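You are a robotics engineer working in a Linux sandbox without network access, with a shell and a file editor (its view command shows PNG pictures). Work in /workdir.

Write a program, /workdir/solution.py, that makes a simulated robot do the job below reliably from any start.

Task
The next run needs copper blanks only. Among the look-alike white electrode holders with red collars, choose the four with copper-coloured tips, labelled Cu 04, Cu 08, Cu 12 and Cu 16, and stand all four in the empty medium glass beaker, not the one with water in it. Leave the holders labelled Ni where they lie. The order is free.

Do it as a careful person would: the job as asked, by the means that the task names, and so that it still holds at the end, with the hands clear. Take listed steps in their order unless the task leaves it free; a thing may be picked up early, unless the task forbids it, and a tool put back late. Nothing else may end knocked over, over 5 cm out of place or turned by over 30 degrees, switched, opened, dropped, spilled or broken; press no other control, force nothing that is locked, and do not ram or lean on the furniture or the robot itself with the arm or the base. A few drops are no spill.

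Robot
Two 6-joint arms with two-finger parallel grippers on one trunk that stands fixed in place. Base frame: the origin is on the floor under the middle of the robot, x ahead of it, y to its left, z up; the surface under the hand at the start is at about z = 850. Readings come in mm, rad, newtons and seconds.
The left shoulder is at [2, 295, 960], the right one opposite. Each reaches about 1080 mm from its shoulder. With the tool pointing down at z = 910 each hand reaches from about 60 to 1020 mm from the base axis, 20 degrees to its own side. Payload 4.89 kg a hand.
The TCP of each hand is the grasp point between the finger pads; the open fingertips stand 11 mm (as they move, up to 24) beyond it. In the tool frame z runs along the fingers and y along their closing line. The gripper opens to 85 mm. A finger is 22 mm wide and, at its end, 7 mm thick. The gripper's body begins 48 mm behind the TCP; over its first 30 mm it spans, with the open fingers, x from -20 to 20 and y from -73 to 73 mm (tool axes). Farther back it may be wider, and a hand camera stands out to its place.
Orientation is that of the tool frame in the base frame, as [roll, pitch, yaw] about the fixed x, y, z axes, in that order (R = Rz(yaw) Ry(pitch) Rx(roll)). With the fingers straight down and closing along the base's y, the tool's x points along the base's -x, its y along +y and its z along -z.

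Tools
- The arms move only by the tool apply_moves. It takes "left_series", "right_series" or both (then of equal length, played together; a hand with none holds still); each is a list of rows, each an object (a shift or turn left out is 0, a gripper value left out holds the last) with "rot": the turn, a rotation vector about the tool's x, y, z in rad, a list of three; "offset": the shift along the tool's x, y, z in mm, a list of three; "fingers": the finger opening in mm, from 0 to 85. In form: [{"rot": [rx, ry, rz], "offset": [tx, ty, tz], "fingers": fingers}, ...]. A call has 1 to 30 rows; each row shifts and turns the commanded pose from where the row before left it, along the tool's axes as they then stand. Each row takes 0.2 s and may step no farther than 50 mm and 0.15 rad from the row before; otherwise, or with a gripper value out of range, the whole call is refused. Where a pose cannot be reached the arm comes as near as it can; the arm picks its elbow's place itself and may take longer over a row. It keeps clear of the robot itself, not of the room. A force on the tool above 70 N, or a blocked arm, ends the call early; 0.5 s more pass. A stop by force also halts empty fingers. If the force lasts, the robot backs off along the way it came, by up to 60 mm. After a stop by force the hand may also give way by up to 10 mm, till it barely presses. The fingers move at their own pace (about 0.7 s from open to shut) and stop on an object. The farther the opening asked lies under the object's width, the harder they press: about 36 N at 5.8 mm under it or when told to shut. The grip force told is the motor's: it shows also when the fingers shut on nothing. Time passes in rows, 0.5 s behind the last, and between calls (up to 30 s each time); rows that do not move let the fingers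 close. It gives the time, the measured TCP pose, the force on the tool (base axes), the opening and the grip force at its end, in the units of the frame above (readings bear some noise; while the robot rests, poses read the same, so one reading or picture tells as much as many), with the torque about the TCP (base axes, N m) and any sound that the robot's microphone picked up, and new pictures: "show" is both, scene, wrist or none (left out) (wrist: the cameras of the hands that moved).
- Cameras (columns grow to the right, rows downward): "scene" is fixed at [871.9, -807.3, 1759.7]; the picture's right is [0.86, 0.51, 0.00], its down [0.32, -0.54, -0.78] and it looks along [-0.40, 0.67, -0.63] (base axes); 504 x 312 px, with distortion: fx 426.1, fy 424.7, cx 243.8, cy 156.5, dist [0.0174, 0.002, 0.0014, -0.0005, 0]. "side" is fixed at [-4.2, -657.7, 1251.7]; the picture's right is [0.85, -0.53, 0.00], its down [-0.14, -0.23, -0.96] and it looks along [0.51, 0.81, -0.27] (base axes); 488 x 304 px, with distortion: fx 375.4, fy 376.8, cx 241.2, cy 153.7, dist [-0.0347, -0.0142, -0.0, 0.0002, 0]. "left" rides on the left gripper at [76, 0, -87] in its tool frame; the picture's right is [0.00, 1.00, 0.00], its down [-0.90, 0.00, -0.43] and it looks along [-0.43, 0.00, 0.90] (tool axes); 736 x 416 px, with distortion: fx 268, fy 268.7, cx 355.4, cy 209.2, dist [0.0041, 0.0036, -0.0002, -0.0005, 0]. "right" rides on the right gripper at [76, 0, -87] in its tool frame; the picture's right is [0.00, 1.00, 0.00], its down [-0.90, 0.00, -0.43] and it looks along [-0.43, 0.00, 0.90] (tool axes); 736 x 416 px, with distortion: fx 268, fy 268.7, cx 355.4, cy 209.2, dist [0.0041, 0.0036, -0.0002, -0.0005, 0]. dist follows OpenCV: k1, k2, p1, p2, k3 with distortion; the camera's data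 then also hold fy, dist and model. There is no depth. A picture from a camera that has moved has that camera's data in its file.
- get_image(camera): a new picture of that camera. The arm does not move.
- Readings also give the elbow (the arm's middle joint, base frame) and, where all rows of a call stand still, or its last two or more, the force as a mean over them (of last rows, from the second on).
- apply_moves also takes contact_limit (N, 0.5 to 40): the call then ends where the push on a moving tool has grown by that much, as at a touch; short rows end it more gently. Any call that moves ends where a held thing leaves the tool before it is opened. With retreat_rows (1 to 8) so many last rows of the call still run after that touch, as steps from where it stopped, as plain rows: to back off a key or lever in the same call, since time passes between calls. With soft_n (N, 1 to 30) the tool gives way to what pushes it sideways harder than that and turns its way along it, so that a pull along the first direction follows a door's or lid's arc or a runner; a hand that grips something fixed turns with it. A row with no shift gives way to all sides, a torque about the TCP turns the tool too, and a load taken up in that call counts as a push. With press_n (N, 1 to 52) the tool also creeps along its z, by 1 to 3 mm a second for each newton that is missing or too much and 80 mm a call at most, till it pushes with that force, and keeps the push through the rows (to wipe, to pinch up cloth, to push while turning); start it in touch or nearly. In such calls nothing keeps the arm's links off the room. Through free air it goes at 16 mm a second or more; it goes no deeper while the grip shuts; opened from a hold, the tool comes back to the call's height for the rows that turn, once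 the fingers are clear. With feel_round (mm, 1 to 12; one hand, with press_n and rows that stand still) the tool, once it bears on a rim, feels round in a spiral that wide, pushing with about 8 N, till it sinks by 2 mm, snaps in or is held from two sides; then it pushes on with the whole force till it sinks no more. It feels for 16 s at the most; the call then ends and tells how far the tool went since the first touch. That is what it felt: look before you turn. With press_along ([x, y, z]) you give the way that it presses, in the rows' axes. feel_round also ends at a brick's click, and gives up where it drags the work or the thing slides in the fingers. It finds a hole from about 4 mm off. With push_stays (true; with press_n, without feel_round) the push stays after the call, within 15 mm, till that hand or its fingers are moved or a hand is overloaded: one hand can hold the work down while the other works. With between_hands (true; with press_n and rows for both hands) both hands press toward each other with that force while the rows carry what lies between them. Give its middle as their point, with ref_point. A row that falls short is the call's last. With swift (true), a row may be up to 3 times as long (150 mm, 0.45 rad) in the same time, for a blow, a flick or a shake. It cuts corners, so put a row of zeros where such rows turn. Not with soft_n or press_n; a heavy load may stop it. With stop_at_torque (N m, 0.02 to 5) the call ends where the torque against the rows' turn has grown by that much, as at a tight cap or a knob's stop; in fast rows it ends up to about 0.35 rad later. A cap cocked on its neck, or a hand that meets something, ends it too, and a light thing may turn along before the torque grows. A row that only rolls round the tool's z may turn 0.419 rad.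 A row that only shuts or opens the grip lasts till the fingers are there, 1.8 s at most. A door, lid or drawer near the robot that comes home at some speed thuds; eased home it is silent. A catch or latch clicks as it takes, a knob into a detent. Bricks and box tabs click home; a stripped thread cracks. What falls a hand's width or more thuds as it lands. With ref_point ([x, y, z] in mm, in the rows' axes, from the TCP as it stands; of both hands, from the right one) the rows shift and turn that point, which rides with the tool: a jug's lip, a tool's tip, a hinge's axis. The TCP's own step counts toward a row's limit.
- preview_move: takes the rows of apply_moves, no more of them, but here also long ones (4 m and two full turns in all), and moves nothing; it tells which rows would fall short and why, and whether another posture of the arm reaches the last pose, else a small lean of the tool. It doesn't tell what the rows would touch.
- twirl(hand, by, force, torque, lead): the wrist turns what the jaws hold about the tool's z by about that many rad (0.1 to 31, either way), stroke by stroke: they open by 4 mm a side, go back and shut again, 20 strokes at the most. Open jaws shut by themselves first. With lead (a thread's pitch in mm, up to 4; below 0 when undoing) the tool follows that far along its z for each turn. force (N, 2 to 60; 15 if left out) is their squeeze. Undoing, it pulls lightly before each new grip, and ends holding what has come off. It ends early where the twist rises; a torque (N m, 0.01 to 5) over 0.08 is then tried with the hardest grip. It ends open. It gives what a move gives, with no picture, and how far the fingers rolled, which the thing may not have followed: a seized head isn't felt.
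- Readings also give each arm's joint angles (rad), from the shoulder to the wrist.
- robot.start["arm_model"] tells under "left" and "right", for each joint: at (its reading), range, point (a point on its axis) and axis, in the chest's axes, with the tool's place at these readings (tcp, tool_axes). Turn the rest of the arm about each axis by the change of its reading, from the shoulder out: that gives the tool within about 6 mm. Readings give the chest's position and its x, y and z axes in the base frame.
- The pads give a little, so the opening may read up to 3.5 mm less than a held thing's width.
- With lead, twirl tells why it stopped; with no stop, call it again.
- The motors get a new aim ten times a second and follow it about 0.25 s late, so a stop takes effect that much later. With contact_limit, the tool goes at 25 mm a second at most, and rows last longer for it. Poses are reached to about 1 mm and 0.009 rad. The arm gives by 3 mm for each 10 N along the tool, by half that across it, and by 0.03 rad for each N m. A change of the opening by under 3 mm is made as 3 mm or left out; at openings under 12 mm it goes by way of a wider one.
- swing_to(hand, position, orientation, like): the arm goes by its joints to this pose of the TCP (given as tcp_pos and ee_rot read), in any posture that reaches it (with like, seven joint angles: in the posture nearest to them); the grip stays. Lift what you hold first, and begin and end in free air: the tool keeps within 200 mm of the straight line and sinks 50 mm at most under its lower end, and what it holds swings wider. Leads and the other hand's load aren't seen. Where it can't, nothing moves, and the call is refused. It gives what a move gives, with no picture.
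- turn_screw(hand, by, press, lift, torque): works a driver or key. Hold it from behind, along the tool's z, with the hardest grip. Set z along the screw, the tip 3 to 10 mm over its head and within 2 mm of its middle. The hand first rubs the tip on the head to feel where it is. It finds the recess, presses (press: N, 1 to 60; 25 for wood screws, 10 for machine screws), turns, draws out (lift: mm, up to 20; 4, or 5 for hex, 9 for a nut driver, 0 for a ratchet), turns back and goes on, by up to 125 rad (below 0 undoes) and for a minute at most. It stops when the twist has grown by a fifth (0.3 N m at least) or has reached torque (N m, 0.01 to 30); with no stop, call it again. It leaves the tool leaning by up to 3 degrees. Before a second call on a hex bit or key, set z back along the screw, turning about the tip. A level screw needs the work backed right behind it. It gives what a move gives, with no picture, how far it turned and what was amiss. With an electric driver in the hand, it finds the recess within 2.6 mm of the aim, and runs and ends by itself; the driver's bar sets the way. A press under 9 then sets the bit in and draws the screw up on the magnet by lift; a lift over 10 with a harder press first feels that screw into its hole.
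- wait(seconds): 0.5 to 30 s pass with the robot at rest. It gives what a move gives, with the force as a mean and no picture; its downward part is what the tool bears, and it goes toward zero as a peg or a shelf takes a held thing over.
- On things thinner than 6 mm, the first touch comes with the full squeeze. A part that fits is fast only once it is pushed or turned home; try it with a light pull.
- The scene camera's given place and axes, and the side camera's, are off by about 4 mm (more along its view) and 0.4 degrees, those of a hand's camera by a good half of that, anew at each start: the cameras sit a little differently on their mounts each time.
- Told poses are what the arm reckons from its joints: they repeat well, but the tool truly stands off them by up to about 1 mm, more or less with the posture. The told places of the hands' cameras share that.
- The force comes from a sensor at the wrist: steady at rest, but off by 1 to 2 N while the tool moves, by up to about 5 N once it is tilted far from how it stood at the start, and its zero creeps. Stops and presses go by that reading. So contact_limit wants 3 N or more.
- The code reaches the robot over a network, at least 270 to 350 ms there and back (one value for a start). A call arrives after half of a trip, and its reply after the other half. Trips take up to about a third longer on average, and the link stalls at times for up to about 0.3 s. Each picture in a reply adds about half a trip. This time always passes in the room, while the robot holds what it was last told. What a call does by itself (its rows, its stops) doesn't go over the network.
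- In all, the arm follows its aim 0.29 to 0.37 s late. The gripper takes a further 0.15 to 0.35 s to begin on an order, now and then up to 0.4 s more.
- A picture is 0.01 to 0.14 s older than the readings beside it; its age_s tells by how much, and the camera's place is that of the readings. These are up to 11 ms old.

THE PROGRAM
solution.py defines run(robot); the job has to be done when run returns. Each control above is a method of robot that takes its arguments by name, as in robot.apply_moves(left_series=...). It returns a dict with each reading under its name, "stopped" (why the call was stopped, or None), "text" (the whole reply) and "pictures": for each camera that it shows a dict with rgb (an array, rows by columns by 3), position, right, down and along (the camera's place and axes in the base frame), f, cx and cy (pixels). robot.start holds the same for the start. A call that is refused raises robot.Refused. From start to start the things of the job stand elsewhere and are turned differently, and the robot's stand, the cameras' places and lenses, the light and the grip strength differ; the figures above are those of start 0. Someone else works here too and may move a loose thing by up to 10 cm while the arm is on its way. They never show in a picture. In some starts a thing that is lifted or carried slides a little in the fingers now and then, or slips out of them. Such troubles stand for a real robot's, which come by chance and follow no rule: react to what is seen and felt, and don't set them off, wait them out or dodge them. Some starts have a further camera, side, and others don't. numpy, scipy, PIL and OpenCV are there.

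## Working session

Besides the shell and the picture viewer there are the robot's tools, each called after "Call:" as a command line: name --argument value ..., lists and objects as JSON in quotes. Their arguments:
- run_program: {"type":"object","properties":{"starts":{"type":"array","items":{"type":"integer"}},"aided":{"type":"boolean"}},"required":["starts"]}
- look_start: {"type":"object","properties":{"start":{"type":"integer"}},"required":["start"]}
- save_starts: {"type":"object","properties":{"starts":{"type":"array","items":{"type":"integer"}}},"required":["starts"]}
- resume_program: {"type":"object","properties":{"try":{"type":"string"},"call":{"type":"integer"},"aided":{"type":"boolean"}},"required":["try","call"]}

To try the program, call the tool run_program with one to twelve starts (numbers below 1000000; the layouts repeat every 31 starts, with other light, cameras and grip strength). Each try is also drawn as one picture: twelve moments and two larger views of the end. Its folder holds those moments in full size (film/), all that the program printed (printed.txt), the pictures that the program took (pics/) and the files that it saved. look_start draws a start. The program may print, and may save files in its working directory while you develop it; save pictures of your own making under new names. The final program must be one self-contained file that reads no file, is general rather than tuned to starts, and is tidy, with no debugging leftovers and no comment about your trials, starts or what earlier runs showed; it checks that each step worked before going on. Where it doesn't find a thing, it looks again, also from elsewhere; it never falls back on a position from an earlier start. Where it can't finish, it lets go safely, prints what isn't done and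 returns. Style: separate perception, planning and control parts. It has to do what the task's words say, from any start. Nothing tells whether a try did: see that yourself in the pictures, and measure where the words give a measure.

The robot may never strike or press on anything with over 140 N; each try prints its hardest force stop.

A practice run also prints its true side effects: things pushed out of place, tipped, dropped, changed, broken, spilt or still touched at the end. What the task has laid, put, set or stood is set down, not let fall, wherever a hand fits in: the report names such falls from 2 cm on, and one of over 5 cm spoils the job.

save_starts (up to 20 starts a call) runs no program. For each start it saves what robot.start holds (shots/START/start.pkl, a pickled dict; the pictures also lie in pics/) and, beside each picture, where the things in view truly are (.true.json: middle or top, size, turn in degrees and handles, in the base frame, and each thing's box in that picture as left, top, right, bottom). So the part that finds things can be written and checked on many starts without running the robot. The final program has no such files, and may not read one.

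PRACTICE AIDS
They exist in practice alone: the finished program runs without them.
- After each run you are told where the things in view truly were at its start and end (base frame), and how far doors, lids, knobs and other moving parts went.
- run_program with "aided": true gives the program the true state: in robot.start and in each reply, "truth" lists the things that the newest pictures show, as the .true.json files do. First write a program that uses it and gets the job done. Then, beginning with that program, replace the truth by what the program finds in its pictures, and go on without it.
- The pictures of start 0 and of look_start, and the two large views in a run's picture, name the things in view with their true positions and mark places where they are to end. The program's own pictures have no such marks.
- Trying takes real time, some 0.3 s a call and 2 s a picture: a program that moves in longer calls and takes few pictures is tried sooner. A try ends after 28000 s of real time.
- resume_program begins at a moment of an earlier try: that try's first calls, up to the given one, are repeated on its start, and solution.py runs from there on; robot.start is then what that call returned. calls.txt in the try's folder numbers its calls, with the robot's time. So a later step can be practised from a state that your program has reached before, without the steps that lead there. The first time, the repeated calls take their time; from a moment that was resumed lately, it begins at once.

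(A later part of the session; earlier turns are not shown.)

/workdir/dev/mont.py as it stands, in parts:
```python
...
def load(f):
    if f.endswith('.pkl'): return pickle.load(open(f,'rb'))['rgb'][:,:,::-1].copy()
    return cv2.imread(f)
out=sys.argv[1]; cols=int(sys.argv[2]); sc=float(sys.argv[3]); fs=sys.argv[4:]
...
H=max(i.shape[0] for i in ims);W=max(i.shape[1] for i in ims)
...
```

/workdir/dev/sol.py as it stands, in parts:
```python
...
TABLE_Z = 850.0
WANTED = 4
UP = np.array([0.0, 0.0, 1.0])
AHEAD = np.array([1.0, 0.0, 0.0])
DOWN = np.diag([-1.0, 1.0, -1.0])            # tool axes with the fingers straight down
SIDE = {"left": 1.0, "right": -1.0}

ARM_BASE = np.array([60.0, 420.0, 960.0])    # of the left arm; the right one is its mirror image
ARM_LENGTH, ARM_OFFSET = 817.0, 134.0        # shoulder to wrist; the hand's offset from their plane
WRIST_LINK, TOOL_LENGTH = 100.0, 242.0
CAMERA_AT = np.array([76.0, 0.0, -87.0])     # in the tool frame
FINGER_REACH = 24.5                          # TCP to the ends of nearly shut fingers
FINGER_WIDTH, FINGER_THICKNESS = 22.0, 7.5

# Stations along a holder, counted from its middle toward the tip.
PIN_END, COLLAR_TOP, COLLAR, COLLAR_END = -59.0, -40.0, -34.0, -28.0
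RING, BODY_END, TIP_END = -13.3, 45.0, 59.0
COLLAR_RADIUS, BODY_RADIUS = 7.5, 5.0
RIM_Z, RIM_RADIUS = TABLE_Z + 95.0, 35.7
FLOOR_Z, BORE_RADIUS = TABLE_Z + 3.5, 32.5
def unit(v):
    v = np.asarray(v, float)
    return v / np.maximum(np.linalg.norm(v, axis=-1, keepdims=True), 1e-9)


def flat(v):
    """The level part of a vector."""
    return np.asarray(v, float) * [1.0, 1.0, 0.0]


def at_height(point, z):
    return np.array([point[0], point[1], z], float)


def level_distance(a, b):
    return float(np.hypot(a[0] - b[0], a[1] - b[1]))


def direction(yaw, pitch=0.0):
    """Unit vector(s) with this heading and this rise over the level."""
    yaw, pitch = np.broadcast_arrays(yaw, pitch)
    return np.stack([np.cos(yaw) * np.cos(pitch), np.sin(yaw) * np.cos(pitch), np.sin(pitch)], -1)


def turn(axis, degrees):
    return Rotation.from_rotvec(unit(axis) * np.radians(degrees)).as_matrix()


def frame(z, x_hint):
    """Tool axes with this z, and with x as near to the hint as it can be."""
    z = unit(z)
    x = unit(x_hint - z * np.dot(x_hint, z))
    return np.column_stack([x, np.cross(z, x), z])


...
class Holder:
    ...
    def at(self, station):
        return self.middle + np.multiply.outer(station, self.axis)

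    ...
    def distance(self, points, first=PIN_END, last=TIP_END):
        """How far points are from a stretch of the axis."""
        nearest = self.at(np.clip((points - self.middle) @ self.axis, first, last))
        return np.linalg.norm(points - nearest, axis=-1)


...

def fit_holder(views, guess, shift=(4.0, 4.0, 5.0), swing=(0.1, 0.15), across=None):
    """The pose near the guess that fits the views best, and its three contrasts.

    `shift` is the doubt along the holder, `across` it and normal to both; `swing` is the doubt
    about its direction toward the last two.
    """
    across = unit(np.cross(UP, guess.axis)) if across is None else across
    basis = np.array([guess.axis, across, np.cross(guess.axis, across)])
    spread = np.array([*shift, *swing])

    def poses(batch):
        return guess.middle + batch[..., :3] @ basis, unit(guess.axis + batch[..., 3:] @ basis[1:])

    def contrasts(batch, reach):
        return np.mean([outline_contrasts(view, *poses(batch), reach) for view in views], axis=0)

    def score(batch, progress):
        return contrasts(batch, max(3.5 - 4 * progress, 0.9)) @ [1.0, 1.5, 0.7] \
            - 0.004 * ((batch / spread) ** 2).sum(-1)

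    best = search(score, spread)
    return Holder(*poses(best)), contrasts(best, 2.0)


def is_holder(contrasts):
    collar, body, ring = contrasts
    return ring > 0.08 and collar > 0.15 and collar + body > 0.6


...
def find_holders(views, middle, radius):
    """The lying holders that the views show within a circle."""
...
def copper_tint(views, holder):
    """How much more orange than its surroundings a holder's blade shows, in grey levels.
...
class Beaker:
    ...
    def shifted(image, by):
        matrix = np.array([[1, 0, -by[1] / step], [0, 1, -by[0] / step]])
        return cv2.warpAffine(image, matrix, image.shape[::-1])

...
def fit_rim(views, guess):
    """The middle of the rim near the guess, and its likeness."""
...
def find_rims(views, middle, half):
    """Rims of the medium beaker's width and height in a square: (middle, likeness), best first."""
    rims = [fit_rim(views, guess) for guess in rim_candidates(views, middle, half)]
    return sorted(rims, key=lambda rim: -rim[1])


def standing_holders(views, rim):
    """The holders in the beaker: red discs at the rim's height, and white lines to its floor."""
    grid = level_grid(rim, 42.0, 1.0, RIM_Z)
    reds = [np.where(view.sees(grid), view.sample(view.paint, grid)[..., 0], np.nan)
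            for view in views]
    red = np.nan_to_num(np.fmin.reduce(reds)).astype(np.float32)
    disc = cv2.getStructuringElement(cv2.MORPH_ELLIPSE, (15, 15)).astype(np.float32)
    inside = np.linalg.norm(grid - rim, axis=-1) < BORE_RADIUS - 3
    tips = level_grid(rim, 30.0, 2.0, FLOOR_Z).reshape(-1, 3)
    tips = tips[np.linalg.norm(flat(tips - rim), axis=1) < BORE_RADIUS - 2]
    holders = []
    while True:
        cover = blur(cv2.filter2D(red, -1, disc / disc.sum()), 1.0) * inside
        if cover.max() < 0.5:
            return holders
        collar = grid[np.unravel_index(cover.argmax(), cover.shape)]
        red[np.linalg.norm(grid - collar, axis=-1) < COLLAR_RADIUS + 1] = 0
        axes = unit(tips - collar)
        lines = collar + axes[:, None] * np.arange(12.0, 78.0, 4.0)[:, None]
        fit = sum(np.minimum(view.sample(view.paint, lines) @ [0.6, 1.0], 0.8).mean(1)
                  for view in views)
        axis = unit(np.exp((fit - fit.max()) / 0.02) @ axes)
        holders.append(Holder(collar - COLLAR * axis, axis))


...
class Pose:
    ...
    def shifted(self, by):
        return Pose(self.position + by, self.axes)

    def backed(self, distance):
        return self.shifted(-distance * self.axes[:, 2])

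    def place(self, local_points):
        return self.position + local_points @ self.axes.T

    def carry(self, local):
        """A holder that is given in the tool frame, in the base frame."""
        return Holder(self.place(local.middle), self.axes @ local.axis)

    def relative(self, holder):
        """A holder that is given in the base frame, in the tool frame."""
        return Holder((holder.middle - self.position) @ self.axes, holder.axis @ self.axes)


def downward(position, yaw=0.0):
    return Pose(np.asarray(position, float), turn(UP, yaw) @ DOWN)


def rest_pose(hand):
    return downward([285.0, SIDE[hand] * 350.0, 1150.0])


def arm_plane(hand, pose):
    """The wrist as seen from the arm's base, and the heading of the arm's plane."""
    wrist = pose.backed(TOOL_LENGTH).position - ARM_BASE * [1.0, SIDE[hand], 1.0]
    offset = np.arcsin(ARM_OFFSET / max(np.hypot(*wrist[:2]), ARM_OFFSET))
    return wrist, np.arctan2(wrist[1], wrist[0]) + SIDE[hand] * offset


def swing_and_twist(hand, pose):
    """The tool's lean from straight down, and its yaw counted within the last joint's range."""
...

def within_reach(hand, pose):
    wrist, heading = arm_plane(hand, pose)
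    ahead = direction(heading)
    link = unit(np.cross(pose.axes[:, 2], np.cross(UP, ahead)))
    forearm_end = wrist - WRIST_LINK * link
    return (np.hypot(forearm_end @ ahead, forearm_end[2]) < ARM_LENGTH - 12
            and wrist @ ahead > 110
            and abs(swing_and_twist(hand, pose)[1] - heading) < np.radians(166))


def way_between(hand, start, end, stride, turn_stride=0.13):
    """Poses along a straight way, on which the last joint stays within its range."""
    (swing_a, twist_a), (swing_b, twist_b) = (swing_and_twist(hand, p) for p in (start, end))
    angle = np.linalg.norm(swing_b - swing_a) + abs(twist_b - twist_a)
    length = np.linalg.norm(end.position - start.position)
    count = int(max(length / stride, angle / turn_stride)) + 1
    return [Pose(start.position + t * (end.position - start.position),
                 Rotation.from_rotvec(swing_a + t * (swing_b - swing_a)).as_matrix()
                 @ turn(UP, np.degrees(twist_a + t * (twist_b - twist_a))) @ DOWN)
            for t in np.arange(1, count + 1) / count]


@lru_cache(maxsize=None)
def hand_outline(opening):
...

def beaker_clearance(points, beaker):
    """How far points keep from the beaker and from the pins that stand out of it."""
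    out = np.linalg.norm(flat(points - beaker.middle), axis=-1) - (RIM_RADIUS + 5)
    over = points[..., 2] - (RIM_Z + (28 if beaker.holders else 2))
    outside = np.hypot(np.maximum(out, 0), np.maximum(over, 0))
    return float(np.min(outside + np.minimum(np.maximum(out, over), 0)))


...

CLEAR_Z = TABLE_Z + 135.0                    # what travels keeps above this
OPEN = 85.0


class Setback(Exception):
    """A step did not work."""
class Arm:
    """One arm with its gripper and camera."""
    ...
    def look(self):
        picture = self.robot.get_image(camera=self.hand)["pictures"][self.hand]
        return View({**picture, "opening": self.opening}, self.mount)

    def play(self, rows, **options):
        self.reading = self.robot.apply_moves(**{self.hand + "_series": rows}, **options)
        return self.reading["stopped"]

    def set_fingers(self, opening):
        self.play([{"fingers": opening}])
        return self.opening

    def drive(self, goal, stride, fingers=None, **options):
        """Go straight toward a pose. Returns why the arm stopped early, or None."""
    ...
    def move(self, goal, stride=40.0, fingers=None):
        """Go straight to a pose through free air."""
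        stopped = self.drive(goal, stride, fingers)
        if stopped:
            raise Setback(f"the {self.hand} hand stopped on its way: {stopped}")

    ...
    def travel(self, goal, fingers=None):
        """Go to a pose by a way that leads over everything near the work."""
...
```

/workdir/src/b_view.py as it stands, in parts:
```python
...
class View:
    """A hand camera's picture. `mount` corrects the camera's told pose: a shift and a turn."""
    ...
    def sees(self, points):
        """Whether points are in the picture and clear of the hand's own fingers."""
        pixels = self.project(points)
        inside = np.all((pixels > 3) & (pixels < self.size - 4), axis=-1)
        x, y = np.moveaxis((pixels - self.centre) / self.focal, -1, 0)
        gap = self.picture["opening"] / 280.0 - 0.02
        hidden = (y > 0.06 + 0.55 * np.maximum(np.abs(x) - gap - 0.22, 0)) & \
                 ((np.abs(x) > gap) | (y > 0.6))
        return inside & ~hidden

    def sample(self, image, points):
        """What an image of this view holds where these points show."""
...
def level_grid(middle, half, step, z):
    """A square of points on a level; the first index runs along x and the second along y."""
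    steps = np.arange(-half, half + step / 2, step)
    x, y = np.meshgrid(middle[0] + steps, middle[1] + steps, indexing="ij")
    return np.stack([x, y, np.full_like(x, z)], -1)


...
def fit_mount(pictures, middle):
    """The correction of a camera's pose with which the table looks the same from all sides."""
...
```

```bash
cd /workdir && python3 - <<'E'
s=open('src/c_holders.py').read()
s=s.replace('''def fit_holder(views, guess, shift=(4.0, 4.0, 5.0), swing=(0.1, 0.15), across=None):''','''def fit_holder(views, guess, shift=(4.0, 4.0, 5.0), swing=(0.1, 0.15), across=None, pivot=0.0):''')
s=s.replace('''    about its direction toward the last two.
''','''    about its direction toward the last two, as a turn about the station `pivot`.
''')
s=s.replace('''        return guess.middle + batch[..., :3] @ basis, unit(guess.axis + batch[..., 3:] @ basis[1:])
''','''        axes = unit(guess.axis + batch[..., 3:] @ basis[1:])
        return guess.at(pivot) + batch[..., :3] @ basis - pivot * axes, axes
''')
s+='''def red_things(views, middle, half):
    """Places on the table, within a square, at which something red lies: racks, leads, clips."""
    grid = level_grid(middle, half, 3.0, TABLE_Z + 4.0)
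    seen = np.array([view.sees(grid) for view in views])
    red = np.array([view.sample(view.paint, grid)[..., 0] > 0.5 for view in views])
    return grid[(red & seen).sum(0) > 0.5 * seen.sum(0)]


'''
open('src/c_holders.py','w').write(s)
s=open('src/b_view.py').read()
s=s.replace('''        """Whether points are in the picture and clear of the hand's own fingers."""''','''        """Whether points are in the picture and clear of the hand's fingers and what they hold."""''')
s=s.replace('''        return inside & ~hidden
''','''        if self.picture.get("holding"):
            hidden |= (np.abs(x) < 0.06) & (y > -0.16)
        return inside & ~hidden
''')
open('src/b_view.py','w').write(s)

s=open('src/f_plan.py').read()
i=s.index('def within_reach'); j=s.index('def way_between')
s=s[:i]+'''def forearm_end(hand, pose):
    """The joint before the wrist as seen from the arm's base, and the arm's level direction."""
    wrist, heading = arm_plane(hand, pose)
    ahead = direction(heading)
    return wrist - WRIST_LINK * unit(np.cross(pose.axes[:, 2], np.cross(UP, ahead))), ahead


def spare_reach(hand, pose):
    joint, ahead = forearm_end(hand, pose)
    return ARM_LENGTH - np.hypot(joint @ ahead, joint[2])


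def within_reach(hand, pose):
    """Whether the arm takes this pose with ease, clear of the other hand at its rest."""
    wrist, heading = arm_plane(hand, pose)
    return (spare_reach(hand, pose) > 12 and wrist @ direction(heading) > 110
            and abs(swing_and_twist(hand, pose)[1] - heading) < np.radians(166)
            and level_distance(pose.position, rest_pose(OTHER[hand]).position) > 180
            and SIDE[hand] * pose.position[1] > -340)


'''+s[j:]
i=s.index('@lru_cache'); j=s.index('def beaker_clearance')
s=s[:i]+'''def gripper_profile(opening):
    """Rows of a place along the tool's z and the gripper's half widths along y and x there."""
    half, sunk = opening / 2, 13.5 * (opening / OPEN) ** 2.5
    return np.array([(-92, 62 + 0.13 * opening, 20), (-64, 64 + 0.11 * opening, 20),
                     (-22 - sunk, half + 31, 17), (-10 - sunk, half + 9, FINGER_WIDTH / 2),
                     (FINGER_REACH - sunk, half + FINGER_THICKNESS, FINGER_WIDTH / 2)])


@lru_cache(maxsize=None)
def hand_outline(opening):
    """Points on the outside of a hand with its camera, in the tool frame."""
    profile, points = gripper_profile(opening), []
    for z in np.linspace(profile[0, 0], profile[-1, 0], 15):
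        y, x = (np.interp(z, profile[:, 0], profile[:, k]) for k in (1, 2))
        points += [(a * x, b * y, z) for a in (-1, 0, 1) for b in (-1, -0.5, 0, 0.5, 1)]
    spokes = direction(np.linspace(0, 2 * np.pi, 16, endpoint=False))
    for z in range(-80, -320, -20):
        points += list(spokes * (39 if z > -140 else 47) + z * UP)
    box = np.array(list(product((-23, 0, 23), (-23, 0, 23), (2, -28))), float)
    points += list(CAMERA_AT + box @ turn([0, 1, 0], -25.5).T)
    return np.array(points)


def arm_outline(hand, pose, opening):
    """Points on the outside of a hand and on the underside of its wrist."""
    joint, ahead = forearm_end(hand, pose)
    joint = joint + ARM_BASE * [1.0, SIDE[hand], 1.0]
    outward = SIDE[hand] * np.cross(UP, ahead)
    wrist = [joint + along * outward + 60.0 * (np.sin(angle) * ahead - np.cos(angle) * UP)
             for along in range(-50, 200, 40) for angle in np.linspace(-1.5, 1.5, 7)]
    return np.vstack([pose.place(hand_outline(opening)), wrist])


def overhead(pose, outline):
    """The pose, lifted as far as it takes to bring an outline clear of everything on the table."""
    return pose.shifted(UP * max(CLEAR_Z - pose.place(outline)[:, 2].min(), 0.0))


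def viewpoints(hand, target, height, spread, yaw=0.0):
    """Up to two poses from which a hand's camera sees a place, from one side and from the other."""
    def pose(back, aside):
        return downward(at_height(target, height) + turn(UP, yaw) @ [back, aside, 0.0], yaw)

    def usable(p):
        return within_reach(hand, p) and p.position[0] < 800 and abs(p.position[1]) < 420

    chosen = []
    for way in (1, -1):
        options = (pose(back, share * way * SIDE[hand] * spread)
                   for share in (1.0, 0.6, 0.25, -0.2) for back in (25.0, -5.0, -35.0))
        chosen += [p for p in options if usable(p)][:1]
    return chosen


'''+s[j:]
open('src/f_plan.py','w').write(s)

s=open('src/a_head.py').read()
s=s.replace('''SIDE = {"left": 1.0, "right": -1.0}
''','''SIDE = {"left": 1.0, "right": -1.0}
OTHER = {"left": "right", "right": "left"}
''').replace('''WANTED = 4
''','''CLEAR_Z = TABLE_Z + 135.0                    # what travels keeps above this
WANTED = 4
''').replace('''FINGER_WIDTH, FINGER_THICKNESS = 22.0, 7.5
''','''FINGER_WIDTH, FINGER_THICKNESS, OPEN = 22.0, 7.5, 85.0
''')
open('src/a_head.py','w').write(s)
s=open('src/m_control.py').read()
s=s.replace('''CLEAR_Z = TABLE_Z + 135.0                    # what travels keeps above this
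OPEN = 85.0


''','')
s=s.replace('''        return View({**picture, "opening": self.opening}, self.mount)''','''        return View({**picture, "opening": self.opening, "holding": self.held is not None},
                    self.mount)''')
open('src/m_control.py','w').write(s)
E
cat > src/g_grasp.py <<'E'
# ------------------------------------------------------------------------------------------------
# Planning: picking up, handing over and setting down
# ------------------------------------------------------------------------------------------------

TAKE_STATION = -26.0                # the fingertips that take a collar end on reach this far
TAKE_ASIDE = -4.0                   # the collar's place between them, along the tool's x
TAKE_OPENING = 36.0
OFFER_Z = TABLE_Z + 185.0
LET_GO = 6.0                        # by this much the fingers open to let go


@dataclass(eq=False)
class Grasp:
    hand: str
    flip: float                     # 1 has the camera on the collar's side, -1 on the tip's
    tilt: float                     # degrees by which the hand leans toward the tip
    station: float
    opening: float

    def pose(self, holder):
        """The fingers across the holder, as deep as the table lets them go."""
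        level = unit(np.cross(UP, holder.axis))
        z = turn(level, self.tilt) @ -UP
        tipward = np.cross(z, level)
        aside = -7.0 * np.clip(self.tilt / 30.0, -1, 1)
        point = holder.at(self.station) + aside * tipward
        room = (point[2] - TABLE_Z - 1.0 - FINGER_WIDTH / 2 * abs(tipward[2])) / -z[2]
        return Pose(point - (FINGER_REACH - min(room, 13.5)) * z, frame(z, -self.flip * tipward))


def is_end_on(held):
    return held.axis[2] > 0.9


def can_be_taken(held):
    """Whether a second hand can reach the collar of a holder that is held like this."""
    if not np.cos(np.radians(131)) < held.axis[2] < np.cos(np.radians(64)):
        return False
    points = hand_outline(10) - held.middle
    stations, radii = points @ held.axis, np.linalg.norm(np.cross(points, held.axis), axis=1)
    profile = gripper_profile(TAKE_OPENING)
    needed = np.interp(stations - TAKE_STATION + FINGER_REACH, profile[:, 0], profile[:, 1])
    return bool(np.all((stations > TAKE_STATION + 3) | (radii > needed + 10)))


def serving_reach(hand, beaker):
    """The reach that a hand has to spare with a holder hanging over the beaker."""
    pose = downward(at_height(beaker.middle, CLEAR_Z + 115.0))
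    return spare_reach(hand, pose) - 45.0 if within_reach(hand, pose) else -1.0


def prop_clearance(points, holder):
    """How far points keep from whatever bears the raised half of a sloping holder."""
    if abs(holder.axis[2]) < 0.17:
        return np.inf
    rising = np.sign(holder.axis[2]) * holder.axis
    from_edge = points - (holder.middle + 15.0 * rising)
    return float(np.maximum(-from_edge @ unit(flat(rising)), from_edge[:, 2]).min())


def plan_grasp(holder, beaker, neighbours, failed, at_hand=None):
    """The best way to pick a holder up, or None. One that allows a hand-over is preferred."""
    best, least = None, np.inf
    for hand, *shape in product(SIDE, (1, -1), (0, 10, -10, 20, -20, 35, -35, 50, -50),
                                (0.0, -3.0, 7.0, 15.0, -12.0, 33.0, COLLAR), (30.0, 22.0)):
        grasp = Grasp(hand, *shape)
        pose = grasp.pose(holder)
        serving = serving_reach(OTHER[hand], beaker)
        direct = serving > 0 and can_be_taken(pose.relative(holder))
        cost = (abs(grasp.tilt) / 10 + abs(grasp.station) / 8 + 1.5 * (grasp.flip < 0)
                + 2.0 * (grasp.opening < 30) + 1.0 * (hand != at_hand)
                - SIDE[hand] * holder.middle[1] / 400
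                + (max(70 - serving, 0) / 40 if direct else 9.0)
                + 6.0 * sum(np.linalg.norm(pose.position - other) < 7 for other in failed))
        if cost >= least:
            continue
        outline = np.vstack([hand_outline(grasp.opening),
                             pose.relative(holder).at([PIN_END, TIP_END])])
        if not (within_reach(hand, pose) and within_reach(hand, overhead(pose, outline))):
            continue
        points = arm_outline(hand, pose, grasp.opening)
        to_beaker = beaker_clearance(points, beaker)
        bulk = points[np.linalg.norm(points - pose.position, axis=1) > 60]
        if to_beaker < 2 or bulk[:, 2].min() < TABLE_Z + 30:
            continue
        to_others = min((other.distance(points).min() for other in neighbours), default=np.inf)
        cost += (0.8 * max(12 - to_beaker, 0) + 2.0 * max(10 - to_others, 0)
                 + 1.5 * np.clip(5 - prop_clearance(points, holder), 0, 12))
        if cost < least:
            best, least = grasp, cost
    return best


def free_spot(beaker, holders, clutter):
    """A bare place on the table that both hands reach."""
    spots = np.array(list(product(range(350, 441, 15), range(-150, 151, 15), [TABLE_Z])), float)
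    things = np.vstack([clutter] + [holder.at(np.linspace(PIN_END, TIP_END, 5))
                                    for holder in holders])
    room = np.linalg.norm(flat(spots - beaker.middle), axis=1) - 75.0
    if len(things):
        room = np.minimum(room, np.linalg.norm(flat(spots[:, None] - things), axis=2).min(1))
    off_middle = np.linalg.norm(spots[:, :2] - [390.0, 0.0], axis=1)
    return spots[np.argmax(np.minimum(room, 90.0) - 0.2 * off_middle)]


def offering_pose(hand, held, spot):
    """The hand and the holder as the two arms of a V, with the collar toward the other hand."""
    local = frame(UP + held.axis, held.axis - UP)
    axes = frame(-UP, np.array([0.0, SIDE[hand], 0.0])) @ local.T
    return Pose(at_height(spot, OFFER_Z) - axes @ held.middle, axes)


def taking_pose(holder):
    axes = frame(holder.axis, -AHEAD)
    return Pose(holder.at(TAKE_STATION - FINGER_REACH) - TAKE_ASIDE * axes[:, 0], axes)


def laying_pose(hand, held, spot, beaker):
    """A pose in which the holder touches the table at the spot, as level as the hand allows."""
    angle = np.degrees(np.arctan2(held.axis[0], held.axis[2]))
    if is_end_on(held):
        lean = turn(AHEAD, -60.0 * SIDE[hand]) @ DOWN
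    else:
        lean = DOWN @ turn([0, 1, 0], np.sign(angle) * 88.0 - angle)
    options = []
    for yaw in range(-180, 180, 30):
        pose = Pose(np.zeros(3), turn(UP, yaw) @ lean)
        holder = pose.carry(held)
        lowest = min(pose.place(hand_outline(10))[:, 2].min(), holder.at(TIP_END)[2],
                     holder.at(COLLAR)[2] - COLLAR_RADIUS)
        pose = pose.shifted(spot - at_height(holder.middle, lowest))
        if within_reach(hand, pose):
            room = beaker_clearance(arm_outline(hand, pose, 30.0), beaker)
            options.append((min(room, 30.0) - abs(yaw) / 30, pose))
    return max(options, key=lambda option: option[0])[1] if options else None


def standing_room(pose, held, beaker, shifts):
    """For level shifts of a pose: the gap that the holder and the fingers keep from the beaker's
    wall and from the holders in it."""
    holder = pose.carry(held)
    half = np.array([FINGER_WIDTH / 2, COLLAR_RADIUS + FINGER_THICKNESS + LET_GO / 6])
    corners = pose.place(np.array([(*(half * ways), FINGER_REACH)
                                   for ways in product((-1, 1), repeat=2)]))
    parts = np.vstack([corners, holder.at([COLLAR, BODY_END, TIP_END])])
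    radii = np.array([0.0] * 4 + [COLLAR_RADIUS, BODY_RADIUS + 0.5, 5.0])
    from_middle = np.linalg.norm(flat(parts + shifts[:, None] - beaker.middle), axis=2)
    room = (BORE_RADIUS - radii - from_middle).min(1)
    stations = np.array([-59, -50, -40, -34, -28, -15, 0, 15, 30, 45, 57], float)
    widths = np.interp(stations, [-50, -40, -28, -15, 45, 57], [1, 7.5, 7.5, 5, 5.5, 3])
    for other in beaker.holders:
        points = other.at(stations) - shifts[:, None]
        to_body = holder.distance(points, PIN_END - 20) - BODY_RADIUS - 0.5
        local = (points - pose.position) @ pose.axes
        beyond = np.concatenate([np.abs(local[..., :2]) - half, local[..., 2:] - FINGER_REACH], -1)
        to_fingers = np.linalg.norm(np.maximum(beyond, 0), axis=-1) + np.minimum(beyond.max(-1), 0)
        room = np.minimum(room, (np.minimum(to_body, to_fingers) - widths).min(1))
    return room


def plan_standing(hand, held, beaker, blocked):
    """The pose that sets the holder's tip on a free part of the beaker's floor, or None.

    The holder leans a little toward the wall, so that it comes to rest there and leaves the
    middle to the next ones. `blocked` are places, from the rim's middle, where one met something.
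    """
    spots = level_grid([0, 0], 24.0, 1.5, 0.0).reshape(-1, 3)
    spots = spots[np.linalg.norm(spots, axis=1) < BORE_RADIUS - COLLAR_RADIUS]
    collars = [flat(other.at(COLLAR) - beaker.middle) for other in beaker.holders]
    apart = np.min([np.linalg.norm(spots - collar, axis=1) for collar in collars]
                   + [np.full(len(spots), 50.0)], axis=0)
    shunned = sum(np.exp(-np.sum((spots - place) ** 2, axis=1) / 150.0) for place in blocked)
    care = 0.15 if len(beaker.holders) < WANTED - 1 else 0.02
    upright = frame(held.axis, AHEAD).T
    best, most = None, -np.inf
    for yaw, lean, sway in product(range(-180, 180, 10), (-10, -5, 5, 10), (0, -7, 7)):
        pose = Pose(np.zeros(3), turn(UP, yaw) @ turn([0, 1, 0], lean) @ turn(AHEAD, sway)
                    @ DOWN @ upright)
        collar, tip = pose.carry(held).at([COLLAR, TIP_END])
        pose = pose.shifted(at_height(beaker.middle - collar, FLOOR_Z - tip[2]))
        room = standing_room(pose, held, beaker, spots)
        outward = (spots + flat(tip - collar)) @ unit(flat(collar - tip))
        merit = (np.minimum(room, 2.5) + 0.3 * np.minimum(room, 7.0) + care * outward
                 + care * apart - 5.0 * shunned - abs(sway) / 20 - abs(yaw) / 400)
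        if merit.max() > most:
            pose = pose.shifted(spots[merit.argmax()])
            if within_reach(hand, pose) and within_reach(hand, entry_pose(pose, held)):
                best, most = pose, merit.max()
    return best


def entry_pose(pose, held):
    """A standing pose drawn back along the holder till its tip is clear of everything."""
    axis = pose.axes @ held.axis
    return pose.shifted(axis * (CLEAR_Z - FLOOR_Z) / axis[2])


E
cat > src/n_job.py <<'E'
# ------------------------------------------------------------------------------------------------
# Control: the job
# ------------------------------------------------------------------------------------------------

# Poses of the left hand for a survey (x, y, z, yaw). The first five also calibrate its camera.
SURVEY = [(380, 300, 1150, 0), (400, 220, 1040, -75), (430, 160, 1040, 0), (400, 140, 1040, 75),
          (400, 40, 1130, 0), (600, 20, 1110, 0), (620, 160, 1110, 0), (540, 300, 1150, 0)]
SURVEY_SHIFTS = [(0, 0, 0, 0), (-60, -15, 10, 12), (-25, 25, 30, -14)]
BENCH = np.array([500.0, 0.0, TABLE_Z])
RIM_LIKENESS = 0.28
MAYBE_COPPER, COPPER = 2.5, 6.0     # tints, as seen from afar and from near
SETBACKS = 16


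class Job:
    """What is known of the bench, and the steps that get the holders into the beaker."""

    def __init__(self, robot):
        self.arms = {hand: Arm(robot, hand) for hand in SIDE}
        self.beaker = None
        self.lying = {}             # the holders on the bench, with their tints
        self.clutter = np.empty((0, 3))
        self.passed_over = []       # holders that a close look showed to be nickel
        self.failed_grasps = []
        self.blocked = []
        self.surveys = self.stood = self.mishaps = 0

    # Looking

    def survey(self):
        """Look over the bench with both hands, from other places than the last time."""
        shift = SURVEY_SHIFTS[self.surveys % len(SURVEY_SHIFTS)]
        self.surveys += 1
        views = []
        for hand, arm in self.arms.items():
            self.arms[OTHER[hand]].park()
            pictures = []
            for x, y, z, yaw in np.add(SURVEY, shift):
                arm.travel(downward([x, SIDE[hand] * y, z], SIDE[hand] * yaw), OPEN)
                pictures.append(arm.look().picture)
            mount = fit_mount(pictures[:5], (420.0, SIDE[hand] * 170.0))
            if mount is not None:
                arm.mount = mount
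            views += [View(picture, arm.mount) for picture in pictures]
        self.lying = {holder: copper_tint(views, holder)
                      for holder in find_holders(views, BENCH, 600.0)}
        self.clutter = red_things(views, [400.0, 0.0], 240.0)
        if not self.note_beaker(views, BENCH, 450.0):
            self.lying = {}
            raise Setback("the empty beaker was not found")
        views.sort(key=lambda view: level_distance(view.origin, self.beaker.middle))
        above = [view for view in views if view.sees(self.beaker.middle)][:4]
        self.beaker.holders = standing_holders(above, self.beaker.middle)

    def note_beaker(self, views, middle, half):
        """Take up the beaker's place, if the views show it within a square."""
        rims = find_rims(views, middle, half)
        if not rims or rims[0][1] < RIM_LIKENESS:
            return False
        self.beaker = Beaker(rims[0][0], self.beaker.holders if self.beaker else [])
        return True

    def look_into_beaker(self, arm):
        """Find the beaker, also if it has been moved, and see what stands in it."""
        height = overhead(downward(BENCH), arm.outline).position[2] + 5.0
        for spread, rise in ((60.0, 0.0), (60.0, 0.0), (110.0, 40.0), (60.0, 0.0)):
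            before = self.beaker.middle
            views = arm.look_from(viewpoints(arm.hand, before, max(height, 1060.0) + rise, spread))
            if (self.note_beaker(views, before, 130.0)
                    and level_distance(before, self.beaker.middle) < 15
                    and shows_rim(views[-1], self.beaker.middle)):
                self.beaker.holders = standing_holders(views, self.beaker.middle)
                return
        raise Setback("the beaker is not where it was")

    def candidates(self):
        """The lying holders that may be copper ones, the likeliest first."""
        return sorted((holder for holder, tint in self.lying.items() if tint > MAYBE_COPPER
                       and all(holder.apart(other) > 10 for other in self.passed_over)),
                      key=lambda holder: -self.lying[holder])

    def choose_grasp(self, holder, at_hand=None):
        neighbours = [other for other in self.lying if other.apart(holder) > 12]
        return plan_grasp(holder, self.beaker, neighbours, self.failed_grasps, at_hand)

    def inspect(self, arm, guess):
        """Look at a holder from both sides. Returns its pose and the views."""
        heading = np.degrees(np.arctan2(guess.axis[1], guess.axis[0]))
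        self.arms[OTHER[arm.hand]].park()
        views = arm.look_from(viewpoints(arm.hand, guess.middle, CLEAR_Z + 20.0, 130.0,
                                         (heading + 90.0) % 180.0 - 90.0))
        self.note_beaker(views, guess.middle, 170.0)
        found = find_holders(views, guess.at(COLLAR), 20.0)
        holder = min(found, key=guess.apart, default=None)
        if holder is None or holder.apart(guess) > 25:
            raise Setback("a holder is not where it was")
        return holder, views

    # Handling

    def pick(self, guess):
        """Pick a holder up by its body, if a close look shows a copper tip."""
        del self.lying[guess]
        grasp = self.choose_grasp(guess)
        arm = self.arms[grasp.hand if grasp else "left" if guess.middle[1] > 0 else "right"]
        holder, views = self.inspect(arm, guess)
        if copper_tint(views, holder) < COPPER:
            self.passed_over.append(holder)
            return
        grasp = self.choose_grasp(holder, arm.hand)
        if grasp is None:
            raise Setback("a copper holder lies where no hand gets at it")
        arm = self.arms[grasp.hand]
        self.arms[OTHER[arm.hand]].park()
        pose = grasp.pose(holder)
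        arm.travel(overhead(pose, hand_outline(grasp.opening)), grasp.opening)
        if arm.feel(pose.shifted(30.0 * UP), 5.0):
            self.failed_grasps.append(pose.position)
            raise Setback("the hand met something on its way down")
        holder, contrasts = fit_holder([arm.look()], holder, (2.5, 2.5, 0.7), (0.04, 0.01))
        if not is_holder(contrasts):
            raise Setback("the holder is no longer under the hand")
        pose = grasp.pose(holder)
        self.failed_grasps.append(pose.position)
        if arm.feel(pose.shifted(16.0 * UP), 5.0) or arm.feel(pose, 2.0):
            if arm.pose.relative(holder).distance(FINGER_REACH * UP) > 30 or \
                    arm.pose.position[2] > pose.position[2] + holder.middle[2] - TABLE_Z - 2:
                raise Setback("the fingers met something beside the holder")
            arm.move(arm.pose.shifted(0.5 * UP))
        if not arm.grip(arm.pose.relative(holder)):
            raise Setback("the fingers did not get the holder")
        arm.move(arm.aim.shifted(25.0 * UP), 8.0)
        arm.move(overhead(arm.aim, arm.outline), 25.0)
        arm.check_grip()
        self.failed_grasps.pop()

    def hand_over(self, giver):
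        """The other hand takes the holder by its collar, end on."""
        taker = self.arms[OTHER[giver.hand]]
        spot = free_spot(self.beaker, self.lying, self.clutter)
        giver.travel(offering_pose(giver.hand, giver.held, spot))
        giver.check_grip()
        taker.travel(taking_pose(giver.pose.carry(giver.held)).backed(70.0), TAKE_OPENING)
        giver.measure_held([giver.look(), taker.look()], along=6.0, aside=4.0, swing=0.12)
        if not can_be_taken(giver.held):
            raise Setback("the holder has slid too far to be handed over")
        holder = giver.pose.carry(giver.held)
        pose = taking_pose(holder)
        taker.move(pose.backed(45.0), 15.0)
        if taker.feel(pose, 5.0):
            raise Setback("the second hand met something before the collar")
        if not taker.grip(taker.pose.relative(holder)):
            raise Setback("the second hand did not get the collar")
        giver.let_go(20.0)
        giver.move(giver.aim.backed(60.0), 20.0)
        taker.measure_held([giver.look(), taker.look()], along=4.0, aside=3.0, swing=0.06)
        giver.park()

    def stand(self, arm):
        """Lower the holder into the beaker till it touches the floor, and let go."""
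        self.arms[OTHER[arm.hand]].park()
        self.look_into_beaker(arm)
        arm.measure_held([arm.look()], along=4.0, aside=0.3, swing=0.04)
        pose = plan_standing(arm.hand, arm.held, self.beaker, self.blocked)
        if pose is None:
            raise Setback("the hand does not reach into the beaker")
        axis = pose.axes @ arm.held.axis
        entry = entry_pose(pose, arm.held)
        arm.travel(entry)
        arm.check_grip()
        if not shows_rim(arm.look(), self.beaker.middle):
            raise Setback("the beaker is no longer under the hand")
        touched = arm.feel(pose.shifted(-20.0 * axis), 4.0) or arm.feel(pose.shifted(5.0 * axis), 1.2)
        short = (pose.position - arm.pose.position) @ axis
        if short > 6.0 + 4.0 * len(self.blocked):
            self.blocked.append(flat(pose.carry(arm.held).at(COLLAR) - self.beaker.middle))
            arm.move(entry, 15.0)
            raise Setback("the holder met something on its way into the beaker")
        if touched:
            arm.move(arm.pose.shifted(-0.5 * axis))
        arm.let_go(LET_GO)
        arm.move(arm.aim.backed(45.0), 8.0)
        self.stood, self.blocked = self.stood + 1, []
        count = len(self.beaker.holders)
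        self.look_into_beaker(arm)
        if len(self.beaker.holders) <= count:
            raise Setback("the holder does not show in the beaker")

    def lay_down(self, arm):
        """Lay the holder on a bare part of the table."""
        self.arms[OTHER[arm.hand]].park()
        spot = free_spot(self.beaker, self.lying, self.clutter)
        pose = laying_pose(arm.hand, arm.held, spot, self.beaker)
        if pose is None:
            raise Setback("there is no place to lay the holder down")
        arm.travel(overhead(pose, arm.outline))
        arm.check_grip()
        if arm.feel(pose.shifted(20.0 * UP), 5.0):
            self.clutter = np.vstack([self.clutter, spot])
            raise Setback("the hand met something over the table")
        if arm.feel(pose.shifted(-3.0 * UP), 1.5):
            arm.move(arm.pose.shifted(0.5 * UP))
        holder = arm.pose.carry(arm.held)
        arm.let_go(2 * LET_GO)
        arm.move(arm.aim.backed(30.0), 10.0)
        self.lying[Holder(at_height(holder.middle, TABLE_Z + 6.0), unit(flat(holder.axis)))] = np.inf

    # The order of the steps

    def step(self):
        """Do what comes next. Returns True once the job is done."""
        for arm in self.arms.values():
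            if arm.held is None:
                continue
            if self.mishaps >= 4:
                self.lay_down(arm)
            elif is_end_on(arm.held):
                self.stand(arm)
            elif can_be_taken(arm.held) and serving_reach(OTHER[arm.hand], self.beaker) > 0:
                self.hand_over(arm)
            else:
                self.lay_down(arm)
            self.mishaps = 0
            return False
        candidates = self.candidates()
        if self.count() >= WANTED and (self.stood >= WANTED or not candidates):
            return True
        if candidates:
            self.pick(candidates[0])
            return False
        self.survey()
        if self.count() < WANTED and not self.candidates():
            self.passed_over = []
            raise Setback("no further copper holder was found")
        return False

    def count(self):
        return len(self.beaker.holders) if self.beaker else 0

    def recover(self):
        """After a setback: get the empty hands clear, and forget what may have changed."""
        for arm in self.arms.values():
            arm.refresh()
        for arm in self.arms.values():
            if arm.held is None:
                arm.withdraw()
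        if any(arm.held is not None for arm in self.arms.values()):
            self.mishaps += 1
        else:
            self.lying, self.mishaps, self.blocked = {}, 0, []

    def work(self):
        """Returns True if the job got done."""
        for _ in range(SETBACKS):
            try:
                while not self.step():
                    pass
                return True
            except Setback as setback:
                print(f"Setback: {setback}.")
                self.recover()
        return False

    def finish(self):
        """Lay down what is still held, and take the hands away."""
        for arm in sorted(self.arms.values(), key=lambda arm: arm.held is None):
            try:
                if arm.held is not None:
                    self.lay_down(arm)
                arm.park()
            except Setback as setback:
                print(f"Setback: {setback}.")


def run(robot):
    job = Job(robot)
    done = job.work()
    job.finish()
    if done:
        print(f"Done: {WANTED} copper holders stand in the beaker.")
    else:
        print(f"Not done: only {job.count()} of {WANTED} copper holders were seen in the beaker.")
E
python3 - <<'E'
s=open('/workdir/src/m_control.py').read()
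s=s.replace('''    def set_fingers(self, opening):
        self.play([{"fingers": opening}])
        return self.opening
''','''    def grips_holder(self):
        return 2 * BODY_RADIUS - 4.5 < self.opening < 2 * COLLAR_RADIUS + 2

    def grip(self, holder):
        """Shut the fingers on a holder, given in the tool frame. True if they have it."""
        self.play([{"fingers": 0.0}, {}])
        if self.grips_holder():
            self.held = Holder(holder.middle * [1, 0, 1], unit(holder.axis * [1, 0, 1]))
        return self.held is not None

    def let_go(self, by):
        self.held = None
        goal = min(self.opening + by, OPEN)
        for _ in range(3):
            self.play([{"fingers": goal}, {}])
            if self.opening > goal - 2.5:
                return
        raise Setback(f"the {self.hand} fingers did not open")

    def refresh(self):
        self.reading = self.robot.wait(seconds=0.5)
        if not self.grips_holder():
            self.held = None

    def check_grip(self):
        self.refresh()
        if self.held is None:
            raise Setback(f"the holder slipped out of the {self.hand} hand")

    def measure_held(self, views, along, aside, swing):
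        """See how the holder sits; it can slide and swing only in the plane of the pads."""
        self.check_grip()
        holder, _ = fit_holder(views, self.pose.carry(self.held), (along, 0.5, aside),
                               (0.01, swing), self.pose.axes[:, 1],
                               COLLAR if is_end_on(self.held) else 0.0)
        self.held = self.pose.relative(holder)
''')
s=s.replace('''    def play(self, rows''','''    def look_from(self, poses):
        if not poses:
            raise Setback(f"the {self.hand} hand reaches no place to look from")
        views = []
        for pose in poses:
            self.travel(pose, OPEN if self.held is None else None)
            views.append(self.look())
        return views

    def play(self, rows''')
s=s.rstrip('\n')+'''

    def park(self):
        rest = rest_pose(self.hand)
        if np.linalg.norm(self.aim.position - rest.position) > 5:
            self.travel(rest, OPEN if self.held is None else None)

    def withdraw(self):
        """Draw the empty hand back from whatever it is at."""
        if self.aim.position[2] < rest_pose(self.hand).position[2] - 50:
            self.play([{"fingers": max(self.opening, 22.0)}])
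            self.drive(self.aim.backed(45.0), 15.0)


'''
open('/workdir/src/m_control.py','w').write(s)
s=open('/workdir/src/e_beaker.py').read()
s=s.replace('''def standing_holders''','''def shows_rim(view, middle):
    """Whether one view shows the rim at this place."""
    found, likeness = fit_rim([view], middle)
    return likeness > 0.18 and level_distance(found, middle) < 4


def standing_holders''')
open('/workdir/src/e_beaker.py','w').write(s)
E
cat > dev/debug.py <<'E'


# ---- development logging ----
import pickle, builtins, time as _t
np.set_printoptions(suppress=True, precision=2, linewidth=200)
LOG = open('log.txt', 'w', buffering=1); N = [0]; TAG = ['x']
def log(*a): builtins.print(*a, file=LOG)
def print(*a): builtins.print(*a); log('PRINT', *a)
def _f(x):
    if isinstance(x, Holder): return f'H({x.middle.round(1)} {x.axis.round(3)})'
    if isinstance(x, Pose): return f'P({x.position.round(1)} z{x.axes[:,2].round(2)} x{x.axes[:,0].round(2)})'
    if isinstance(x, Arm): return x.hand
    if isinstance(x, (View, Job)): return ''
    if isinstance(x, (list, tuple)): return '[' + ' '.join(_f(y) for y in x[:8]) + ']'
    if isinstance(x, float): return f'{x:.2f}'
    return str(x)
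def _wrap(name, args=False):
    f = globals()[name]
    def g(*a, **k):
        t = _t.time(); r = f(*a, **k)
        if TAG[0] != 'survey' or name not in ('copper_tint', 'fit_rim'): log('  ', name, _f(a) if args else '', '->', _f(r), f'{_t.time()-t:.1f}s')
        return r
    globals()[name] = g
for n in ('fit_mount', 'find_rims', 'standing_holders', 'plan_grasp', 'plan_standing', 'copper_tint', 'free_spot', 'find_holders'): _wrap(n)
_sr = shows_rim
def shows_rim(view, middle):
    f, l = fit_rim([view], middle); r = _sr(view, middle); log('   shows_rim', f - middle, round(l, 2), r); return r
_ps = plan_standing
def plan_standing(hand, held, beaker, blocked):
    p = _ps(hand, held, beaker, blocked)
    if p is not None: log('   room', standing_room(p, held, beaker, np.zeros((1, 3))), 'collar/tip', (p.carry(held).at([COLLAR, TIP_END]) - beaker.middle)[:, :2].ravel(), 'others', [(h.at([COLLAR, TIP_END]) - beaker.middle)[:, :2].ravel().round() for h in beaker.holders])
    return p
def _wrapm(cls, name, tag=False):
    f = getattr(cls, name)
    def g(self, *a, **k):
        if tag: TAG[0] = name
        log(name.upper(), _f(a), 't', max(x.reading['time'] for x in self.arms.values()))
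        r = f(self, *a, **k)
        if name == 'survey': log('   lying', [(h.middle.round().astype(int).tolist(), round(t, 1)) for h, t in self.lying.items()])
        return r
    setattr(cls, name, g)
for n in ('survey', 'pick', 'hand_over', 'stand', 'lay_down', 'recover', 'finish'): _wrapm(Job, n, True)
_look = Arm.look
def look(self):
    v = _look(self); N[0] += 1
    p = dict(v.picture); p['png'] = cv2.imencode('.png', p.pop('rgb'))[1]
    pickle.dump({**p, 'cam': self.hand, 'mount': self.mount, 'pose': (self.pose.position, self.pose.axes), 'held': self.held and (self.held.middle, self.held.axis), 'truth': self.robot.last_truth}, open(f'p_{N[0]:03d}_{TAG[0]}.pkl', 'wb'))
    if TAG[0] != 'survey':
        log('   pic', N[0], self.hand, self.pose.position)
        if self.robot.last_truth: log('      T', [(t['name'][0], t['centre'], t.get('tilt')) for t in self.robot.last_truth if t['name'] == 'medium beaker' or (t['name'] == 'electrode holder' and t['centre'][2] > 885 and t['centre'][0] < 800)])
    return v
Arm.look = look
_mh = Arm.measure_held
def measure_held(self, *a, **k):
    b = self.held; r = _mh(self, *a, **k); log('   held', self.hand, _f(b), '->', _f(self.held), 'world', self.pose.carry(self.held).middle, 'w', self.opening); return r
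Arm.measure_held = measure_held
_feel = Arm.feel
def feel(self, goal, *a, **k):
    r = _feel(self, goal, *a, **k); log('   feel', self.hand, goal.position, r, 'miss', self.pose.position - goal.position, 'F', self.reading[self.hand + '_force'], 'w', self.opening); return r
Arm.feel = feel
class Spy:
    def __init__(s, r): s.r = r; s.last_truth = None
    def __getattr__(s, n):
        f = getattr(s.r, n)
        if n not in ('apply_moves', 'get_image', 'wait'): return f
        def g(**k):
            r = f(**k)
            if n == 'get_image': s.last_truth = r.get('truth')
            else:
                for l in r['text'].split('\n'):
                    if l and not l.startswith(('time:', 'left_', 'right_', 'chest ', 'left joints', 'right joints')) and 'mean' not in l: log('      TEXT', r['time'], l[:200])
                for h in SIDE:
                    rows = k.get(h + '_series')
                    if rows and 'offset' not in rows[0]: log('   fingers', h, rows[0], r[h + '_grip_width'], r[h + '_force'])
            return r
        return g
_run = run
def run(robot):
    _run(Spy(robot))
E
cat > dev/util.py <<'E'
import pickle,glob,numpy as np,cv2,time,sys
np.set_printoptions(suppress=True,precision=2,linewidth=200)
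from sol import *
def L(f):
    P=pickle.load(open(f,'rb'))
    if 'png' in P: P['rgb']=cv2.imdecode(P.pop('png'),1)
    if 'opening' not in P: P['opening']=P['read'].get(P['cam']+'_grip_width',85)
    P['file']=f
    return P
def pics(d,pat='*'): return [L(f) for f in sorted(glob.glob(f'{d}/p_*_{pat}.pkl'))]
def pv(d,n):
    p=L(glob.glob(f'{d}/p_{n:03d}_*.pkl')[0]); return View(p,p['mount'])
E
python3 - <<'E'
s=open('/workdir/dev/mont.py').read()
s=s.replace("    if f.endswith('.pkl'): return pickle.load(open(f,'rb'))['rgb'][:,:,::-1].copy()","    if f.endswith('.pkl'):\n        P=pickle.load(open(f,'rb')); return (cv2.imdecode(P['png'],1) if 'png' in P else P['rgb'])[:,:,::-1].copy()")
open('/workdir/dev/mont.py','w').write(s)
E
cat > dev/mk.sh <<'E'
#!/bin/bash
cd /workdir; dev/build.sh; cat dev/sol.py dev/debug.py "$@" > solution.py
E
chmod +x dev/mk.sh; dev/mk.sh
cat > dev/t_plan.py <<'E'
from util import *
import json
for n in range(20):
    T=json.load(open(glob.glob(f'shots/{n}/**/*scene.true.json',recursive=True)[0]))
    T=T if isinstance(T,list) else T.get('things',T)
    try:
        b=[t for t in T if t['name']=='medium beaker'][0]['centre']
        o=min([np.array(t['centre']) for t in T if t['name']=='electrode holder' and t['centre'][2]<860],key=lambda h:h[1])-np.array([371,-130,856.])
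    except Exception as e: print(n,e); continue
    B=Beaker(at_height(b,RIM_Z),[1]); row=[]; t0=time.time()
    for c,p in (((371,-130,856),-2),((431,190,856),-2),((660,100,869),19),((660,-116,870),17)):
        h=Holder(np.array(c)+o,direction(0,np.radians(p))); g=plan_grasp(h,B,[],[])
        row.append(g and '%s f%d t%d s%d o%d %s c%d'%(g.hand[0],g.flip,g.tilt,g.station,g.opening,'' if can_be_taken(g.pose(h).relative(h)) and serving_reach(OTHER[g.hand],B)>0 else 'RELAY',beaker_clearance(arm_outline(g.hand,g.pose(h),g.opening),B)))
    print(n,b[:2],o[:2],row,round(time.time()-t0,1))
B=Beaker(np.array([500,50,RIM_Z])); held=Holder(np.array([-4,0,50.5]),UP)
for k in range(4):
    t0=time.time(); p=plan_standing('left',held,B,[]); h=p.carry(held); c,t=h.at([COLLAR,TIP_END])
    print(c-B.middle,t-B.middle,p.axes[:,0],standing_room(p,held,B,np.zeros((1,3))),time.time()-t0)
    d=unit(flat(c-t))
    while level_distance(c,B.middle)<25: c=c+0.2*d
    a=unit(t-c); B.holders.append(Holder(t-59*a,a))
E
python3 dev/t_plan.py
```

```text
0 [496.0, 49.0] [0. 0.] ['r f1 t0 s0 o30  c112', 'l f1 t0 s0 o30  c45', 'l f1 t0 s-3 o30  c20', 'r f1 t0 s-3 o30  c111'] 0.6
1 [546.0, -38.0] [50.  0.] ['r f1 t0 s0 o30  c67', 'l f1 t0 s0 o30  c126', 'l f1 t0 s-3 o30  c86', 'r f1 t0 s-3 o30  c36'] 0.6
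2 [579.0, -42.0] [50. 50.] ['r f1 t0 s0 o30  c83', 'l f1 t0 s0 o30  c187', 'l f1 t0 s-3 o30  c124', 'r f-1 t0 s-3 o30  c51'] 0.6
3 [562.0, 233.0] [0. 0.] ['r f1 t0 s0 o30  c301', 'r f1 t0 s0 o30  c58', 'r f1 t0 s-3 o30  c59', 'r f1 t0 s-3 o30  c251'] 0.5
4 [501.0, -98.0] [  0. -50.] ['r f1 t0 s0 o30  c70', 'l f1 t0 s0 o30  c137', 'l f1 t0 s-3 o30  c93', 'r f1 t0 s-3 o30  c26'] 0.6
5 [550.0, 182.0] [ 0. 50.] ['r f1 t0 s0 o30  c210', 'r f1 t0 s0 o30  c52', 'r f-1 t0 s-3 o30  c32', 'r f1 t0 s-3 o30  c160'] 0.6
6 [498.0, -16.0] [  0. -50.] ['r f1 t0 s0 o30  c103', 'l f1 t0 s0 o30  c59', 'l f1 t0 s-3 o30  c26', 'r f1 t0 s-3 o30  c96'] 0.6
7 [547.0, -135.0] [ 50. -50.] ['r f1 t0 s0 o30  c54', 'l f1 t0 s0 o30  c172', 'l f1 t0 s-3 o30  c129', 'r f1 t0 s-3 o30  c14'] 0.6
8 [496.0, -80.0] [  0. -50.] ['r f1 t0 s0 o30  c69', 'l f1 t0 s0 o30  c118', 'l f1 t0 s-3 o30  c78', 'r f1 t0 s-3 o30  c42'] 0.6
9 [513.0, -78.0] [0. 0.] ['r f1 t0 s0 o30  c71', 'l f1 t0 s0 o30  c169', 'l f1 t0 s-3 o30  c118', 'r f1 t10 s0 o30  c26'] 0.6
10 [490.0, 7.0] [0. 0.] ['r f1 t0 s0 o30  c80', 'l f1 t0 s0 o30  c81', 'l f1 t0 s-3 o30  c51', 'r f1 t0 s-3 o30  c75'] 0.6
11 [505.0, 92.0] [0. 0.] ['r f1 t0 s0 o30  c151', 'l f1 t0 s0 o30  c21', 'l f1 t10 s0 o30  c32', 'r f1 t0 s-3 o30  c149'] 0.6
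12 [471.0, -54.0] [  0. -50.] ['r f1 t0 s0 o30  c58', 'l f1 t0 s0 o30  c87', 'l f1 t0 s-3 o30  c71', 'r f1 t0 s-3 o30  c77'] 0.6
13 [532.0, 68.0] [0. 0.] ['r f1 t0 s0 o30  c151', 'l f1 t0 s0 o30  c57', 'l f-1 t0 s-3 o30  c50', 'r f1 t0 s-3 o30  c116'] 0.6
14 [485.0, -60.0] [  0. -50.] ['r f1 t0 s0 o30  c67', 'l f1 t0 s0 o30  c96', 'l f1 t0 s-3 o30  c67', 'r f1 t0 s-3 o30  c64'] 0.6
15 [506.0, 127.0] [50.  0.] ['r f1 t0 s0 o30  c159', 'l f1 t-20 s-34 o30 RELAY c15', 'l f1 t0 s-3 o30  c52', 'r f1 t0 s-3 o30  c198'] 0.7
16 [539.0, -11.0] [50. 50.] ['r f1 t0 s0 o30  c57', 'l f1 t0 s0 o30  c147', 'l f1 t0 s-3 o30  c109', 'r f1 t0 s-3 o30  c28'] 0.6
17 [579.0, 135.0] [  0. -50.] ['r f1 t0 s0 o30  c270', 'r f1 t0 s0 o30  c68', 'r f1 t0 s-3 o30  c20', 'r f1 t0 s-3 o30  c200'] 0.6
18 [488.0, -3.0] [  0. -50.] ['r f1 t0 s0 o30  c105', 'l f1 t0 s0 o30  c43', 'l f1 t0 s-3 o30  c27', 'r f1 t0 s-3 o30  c112'] 0.6
19 [514.0, 3.0] [0. 0.] ['r f1 t0 s0 o30  c98', 'l f1 t0 s0 o30  c94', 'l f1 t0 s-3 o30  c41', 'r f1 t0 s-3 o30  c61'] 0.6
[13.5   0.    1.15] [  5.39   0.   -91.5 ] [-1.    0.    0.09] [7.06] 0.1291065216064453
[-18.     0.     1.15] [ -9.89   0.   -91.5 ] [1.   0.   0.09] [3.43] 0.7357041835784912
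[  1.5  -15.     1.15] [ -2.55  -7.98 -91.5 ] [-0.5   0.86  0.09] [2.6] 1.278712511062622
[ 4.5  10.5   1.15] [ -3.61  10.5  -91.5 ] [-1.    0.    0.09] [3.32] 1.7051103115081787
```

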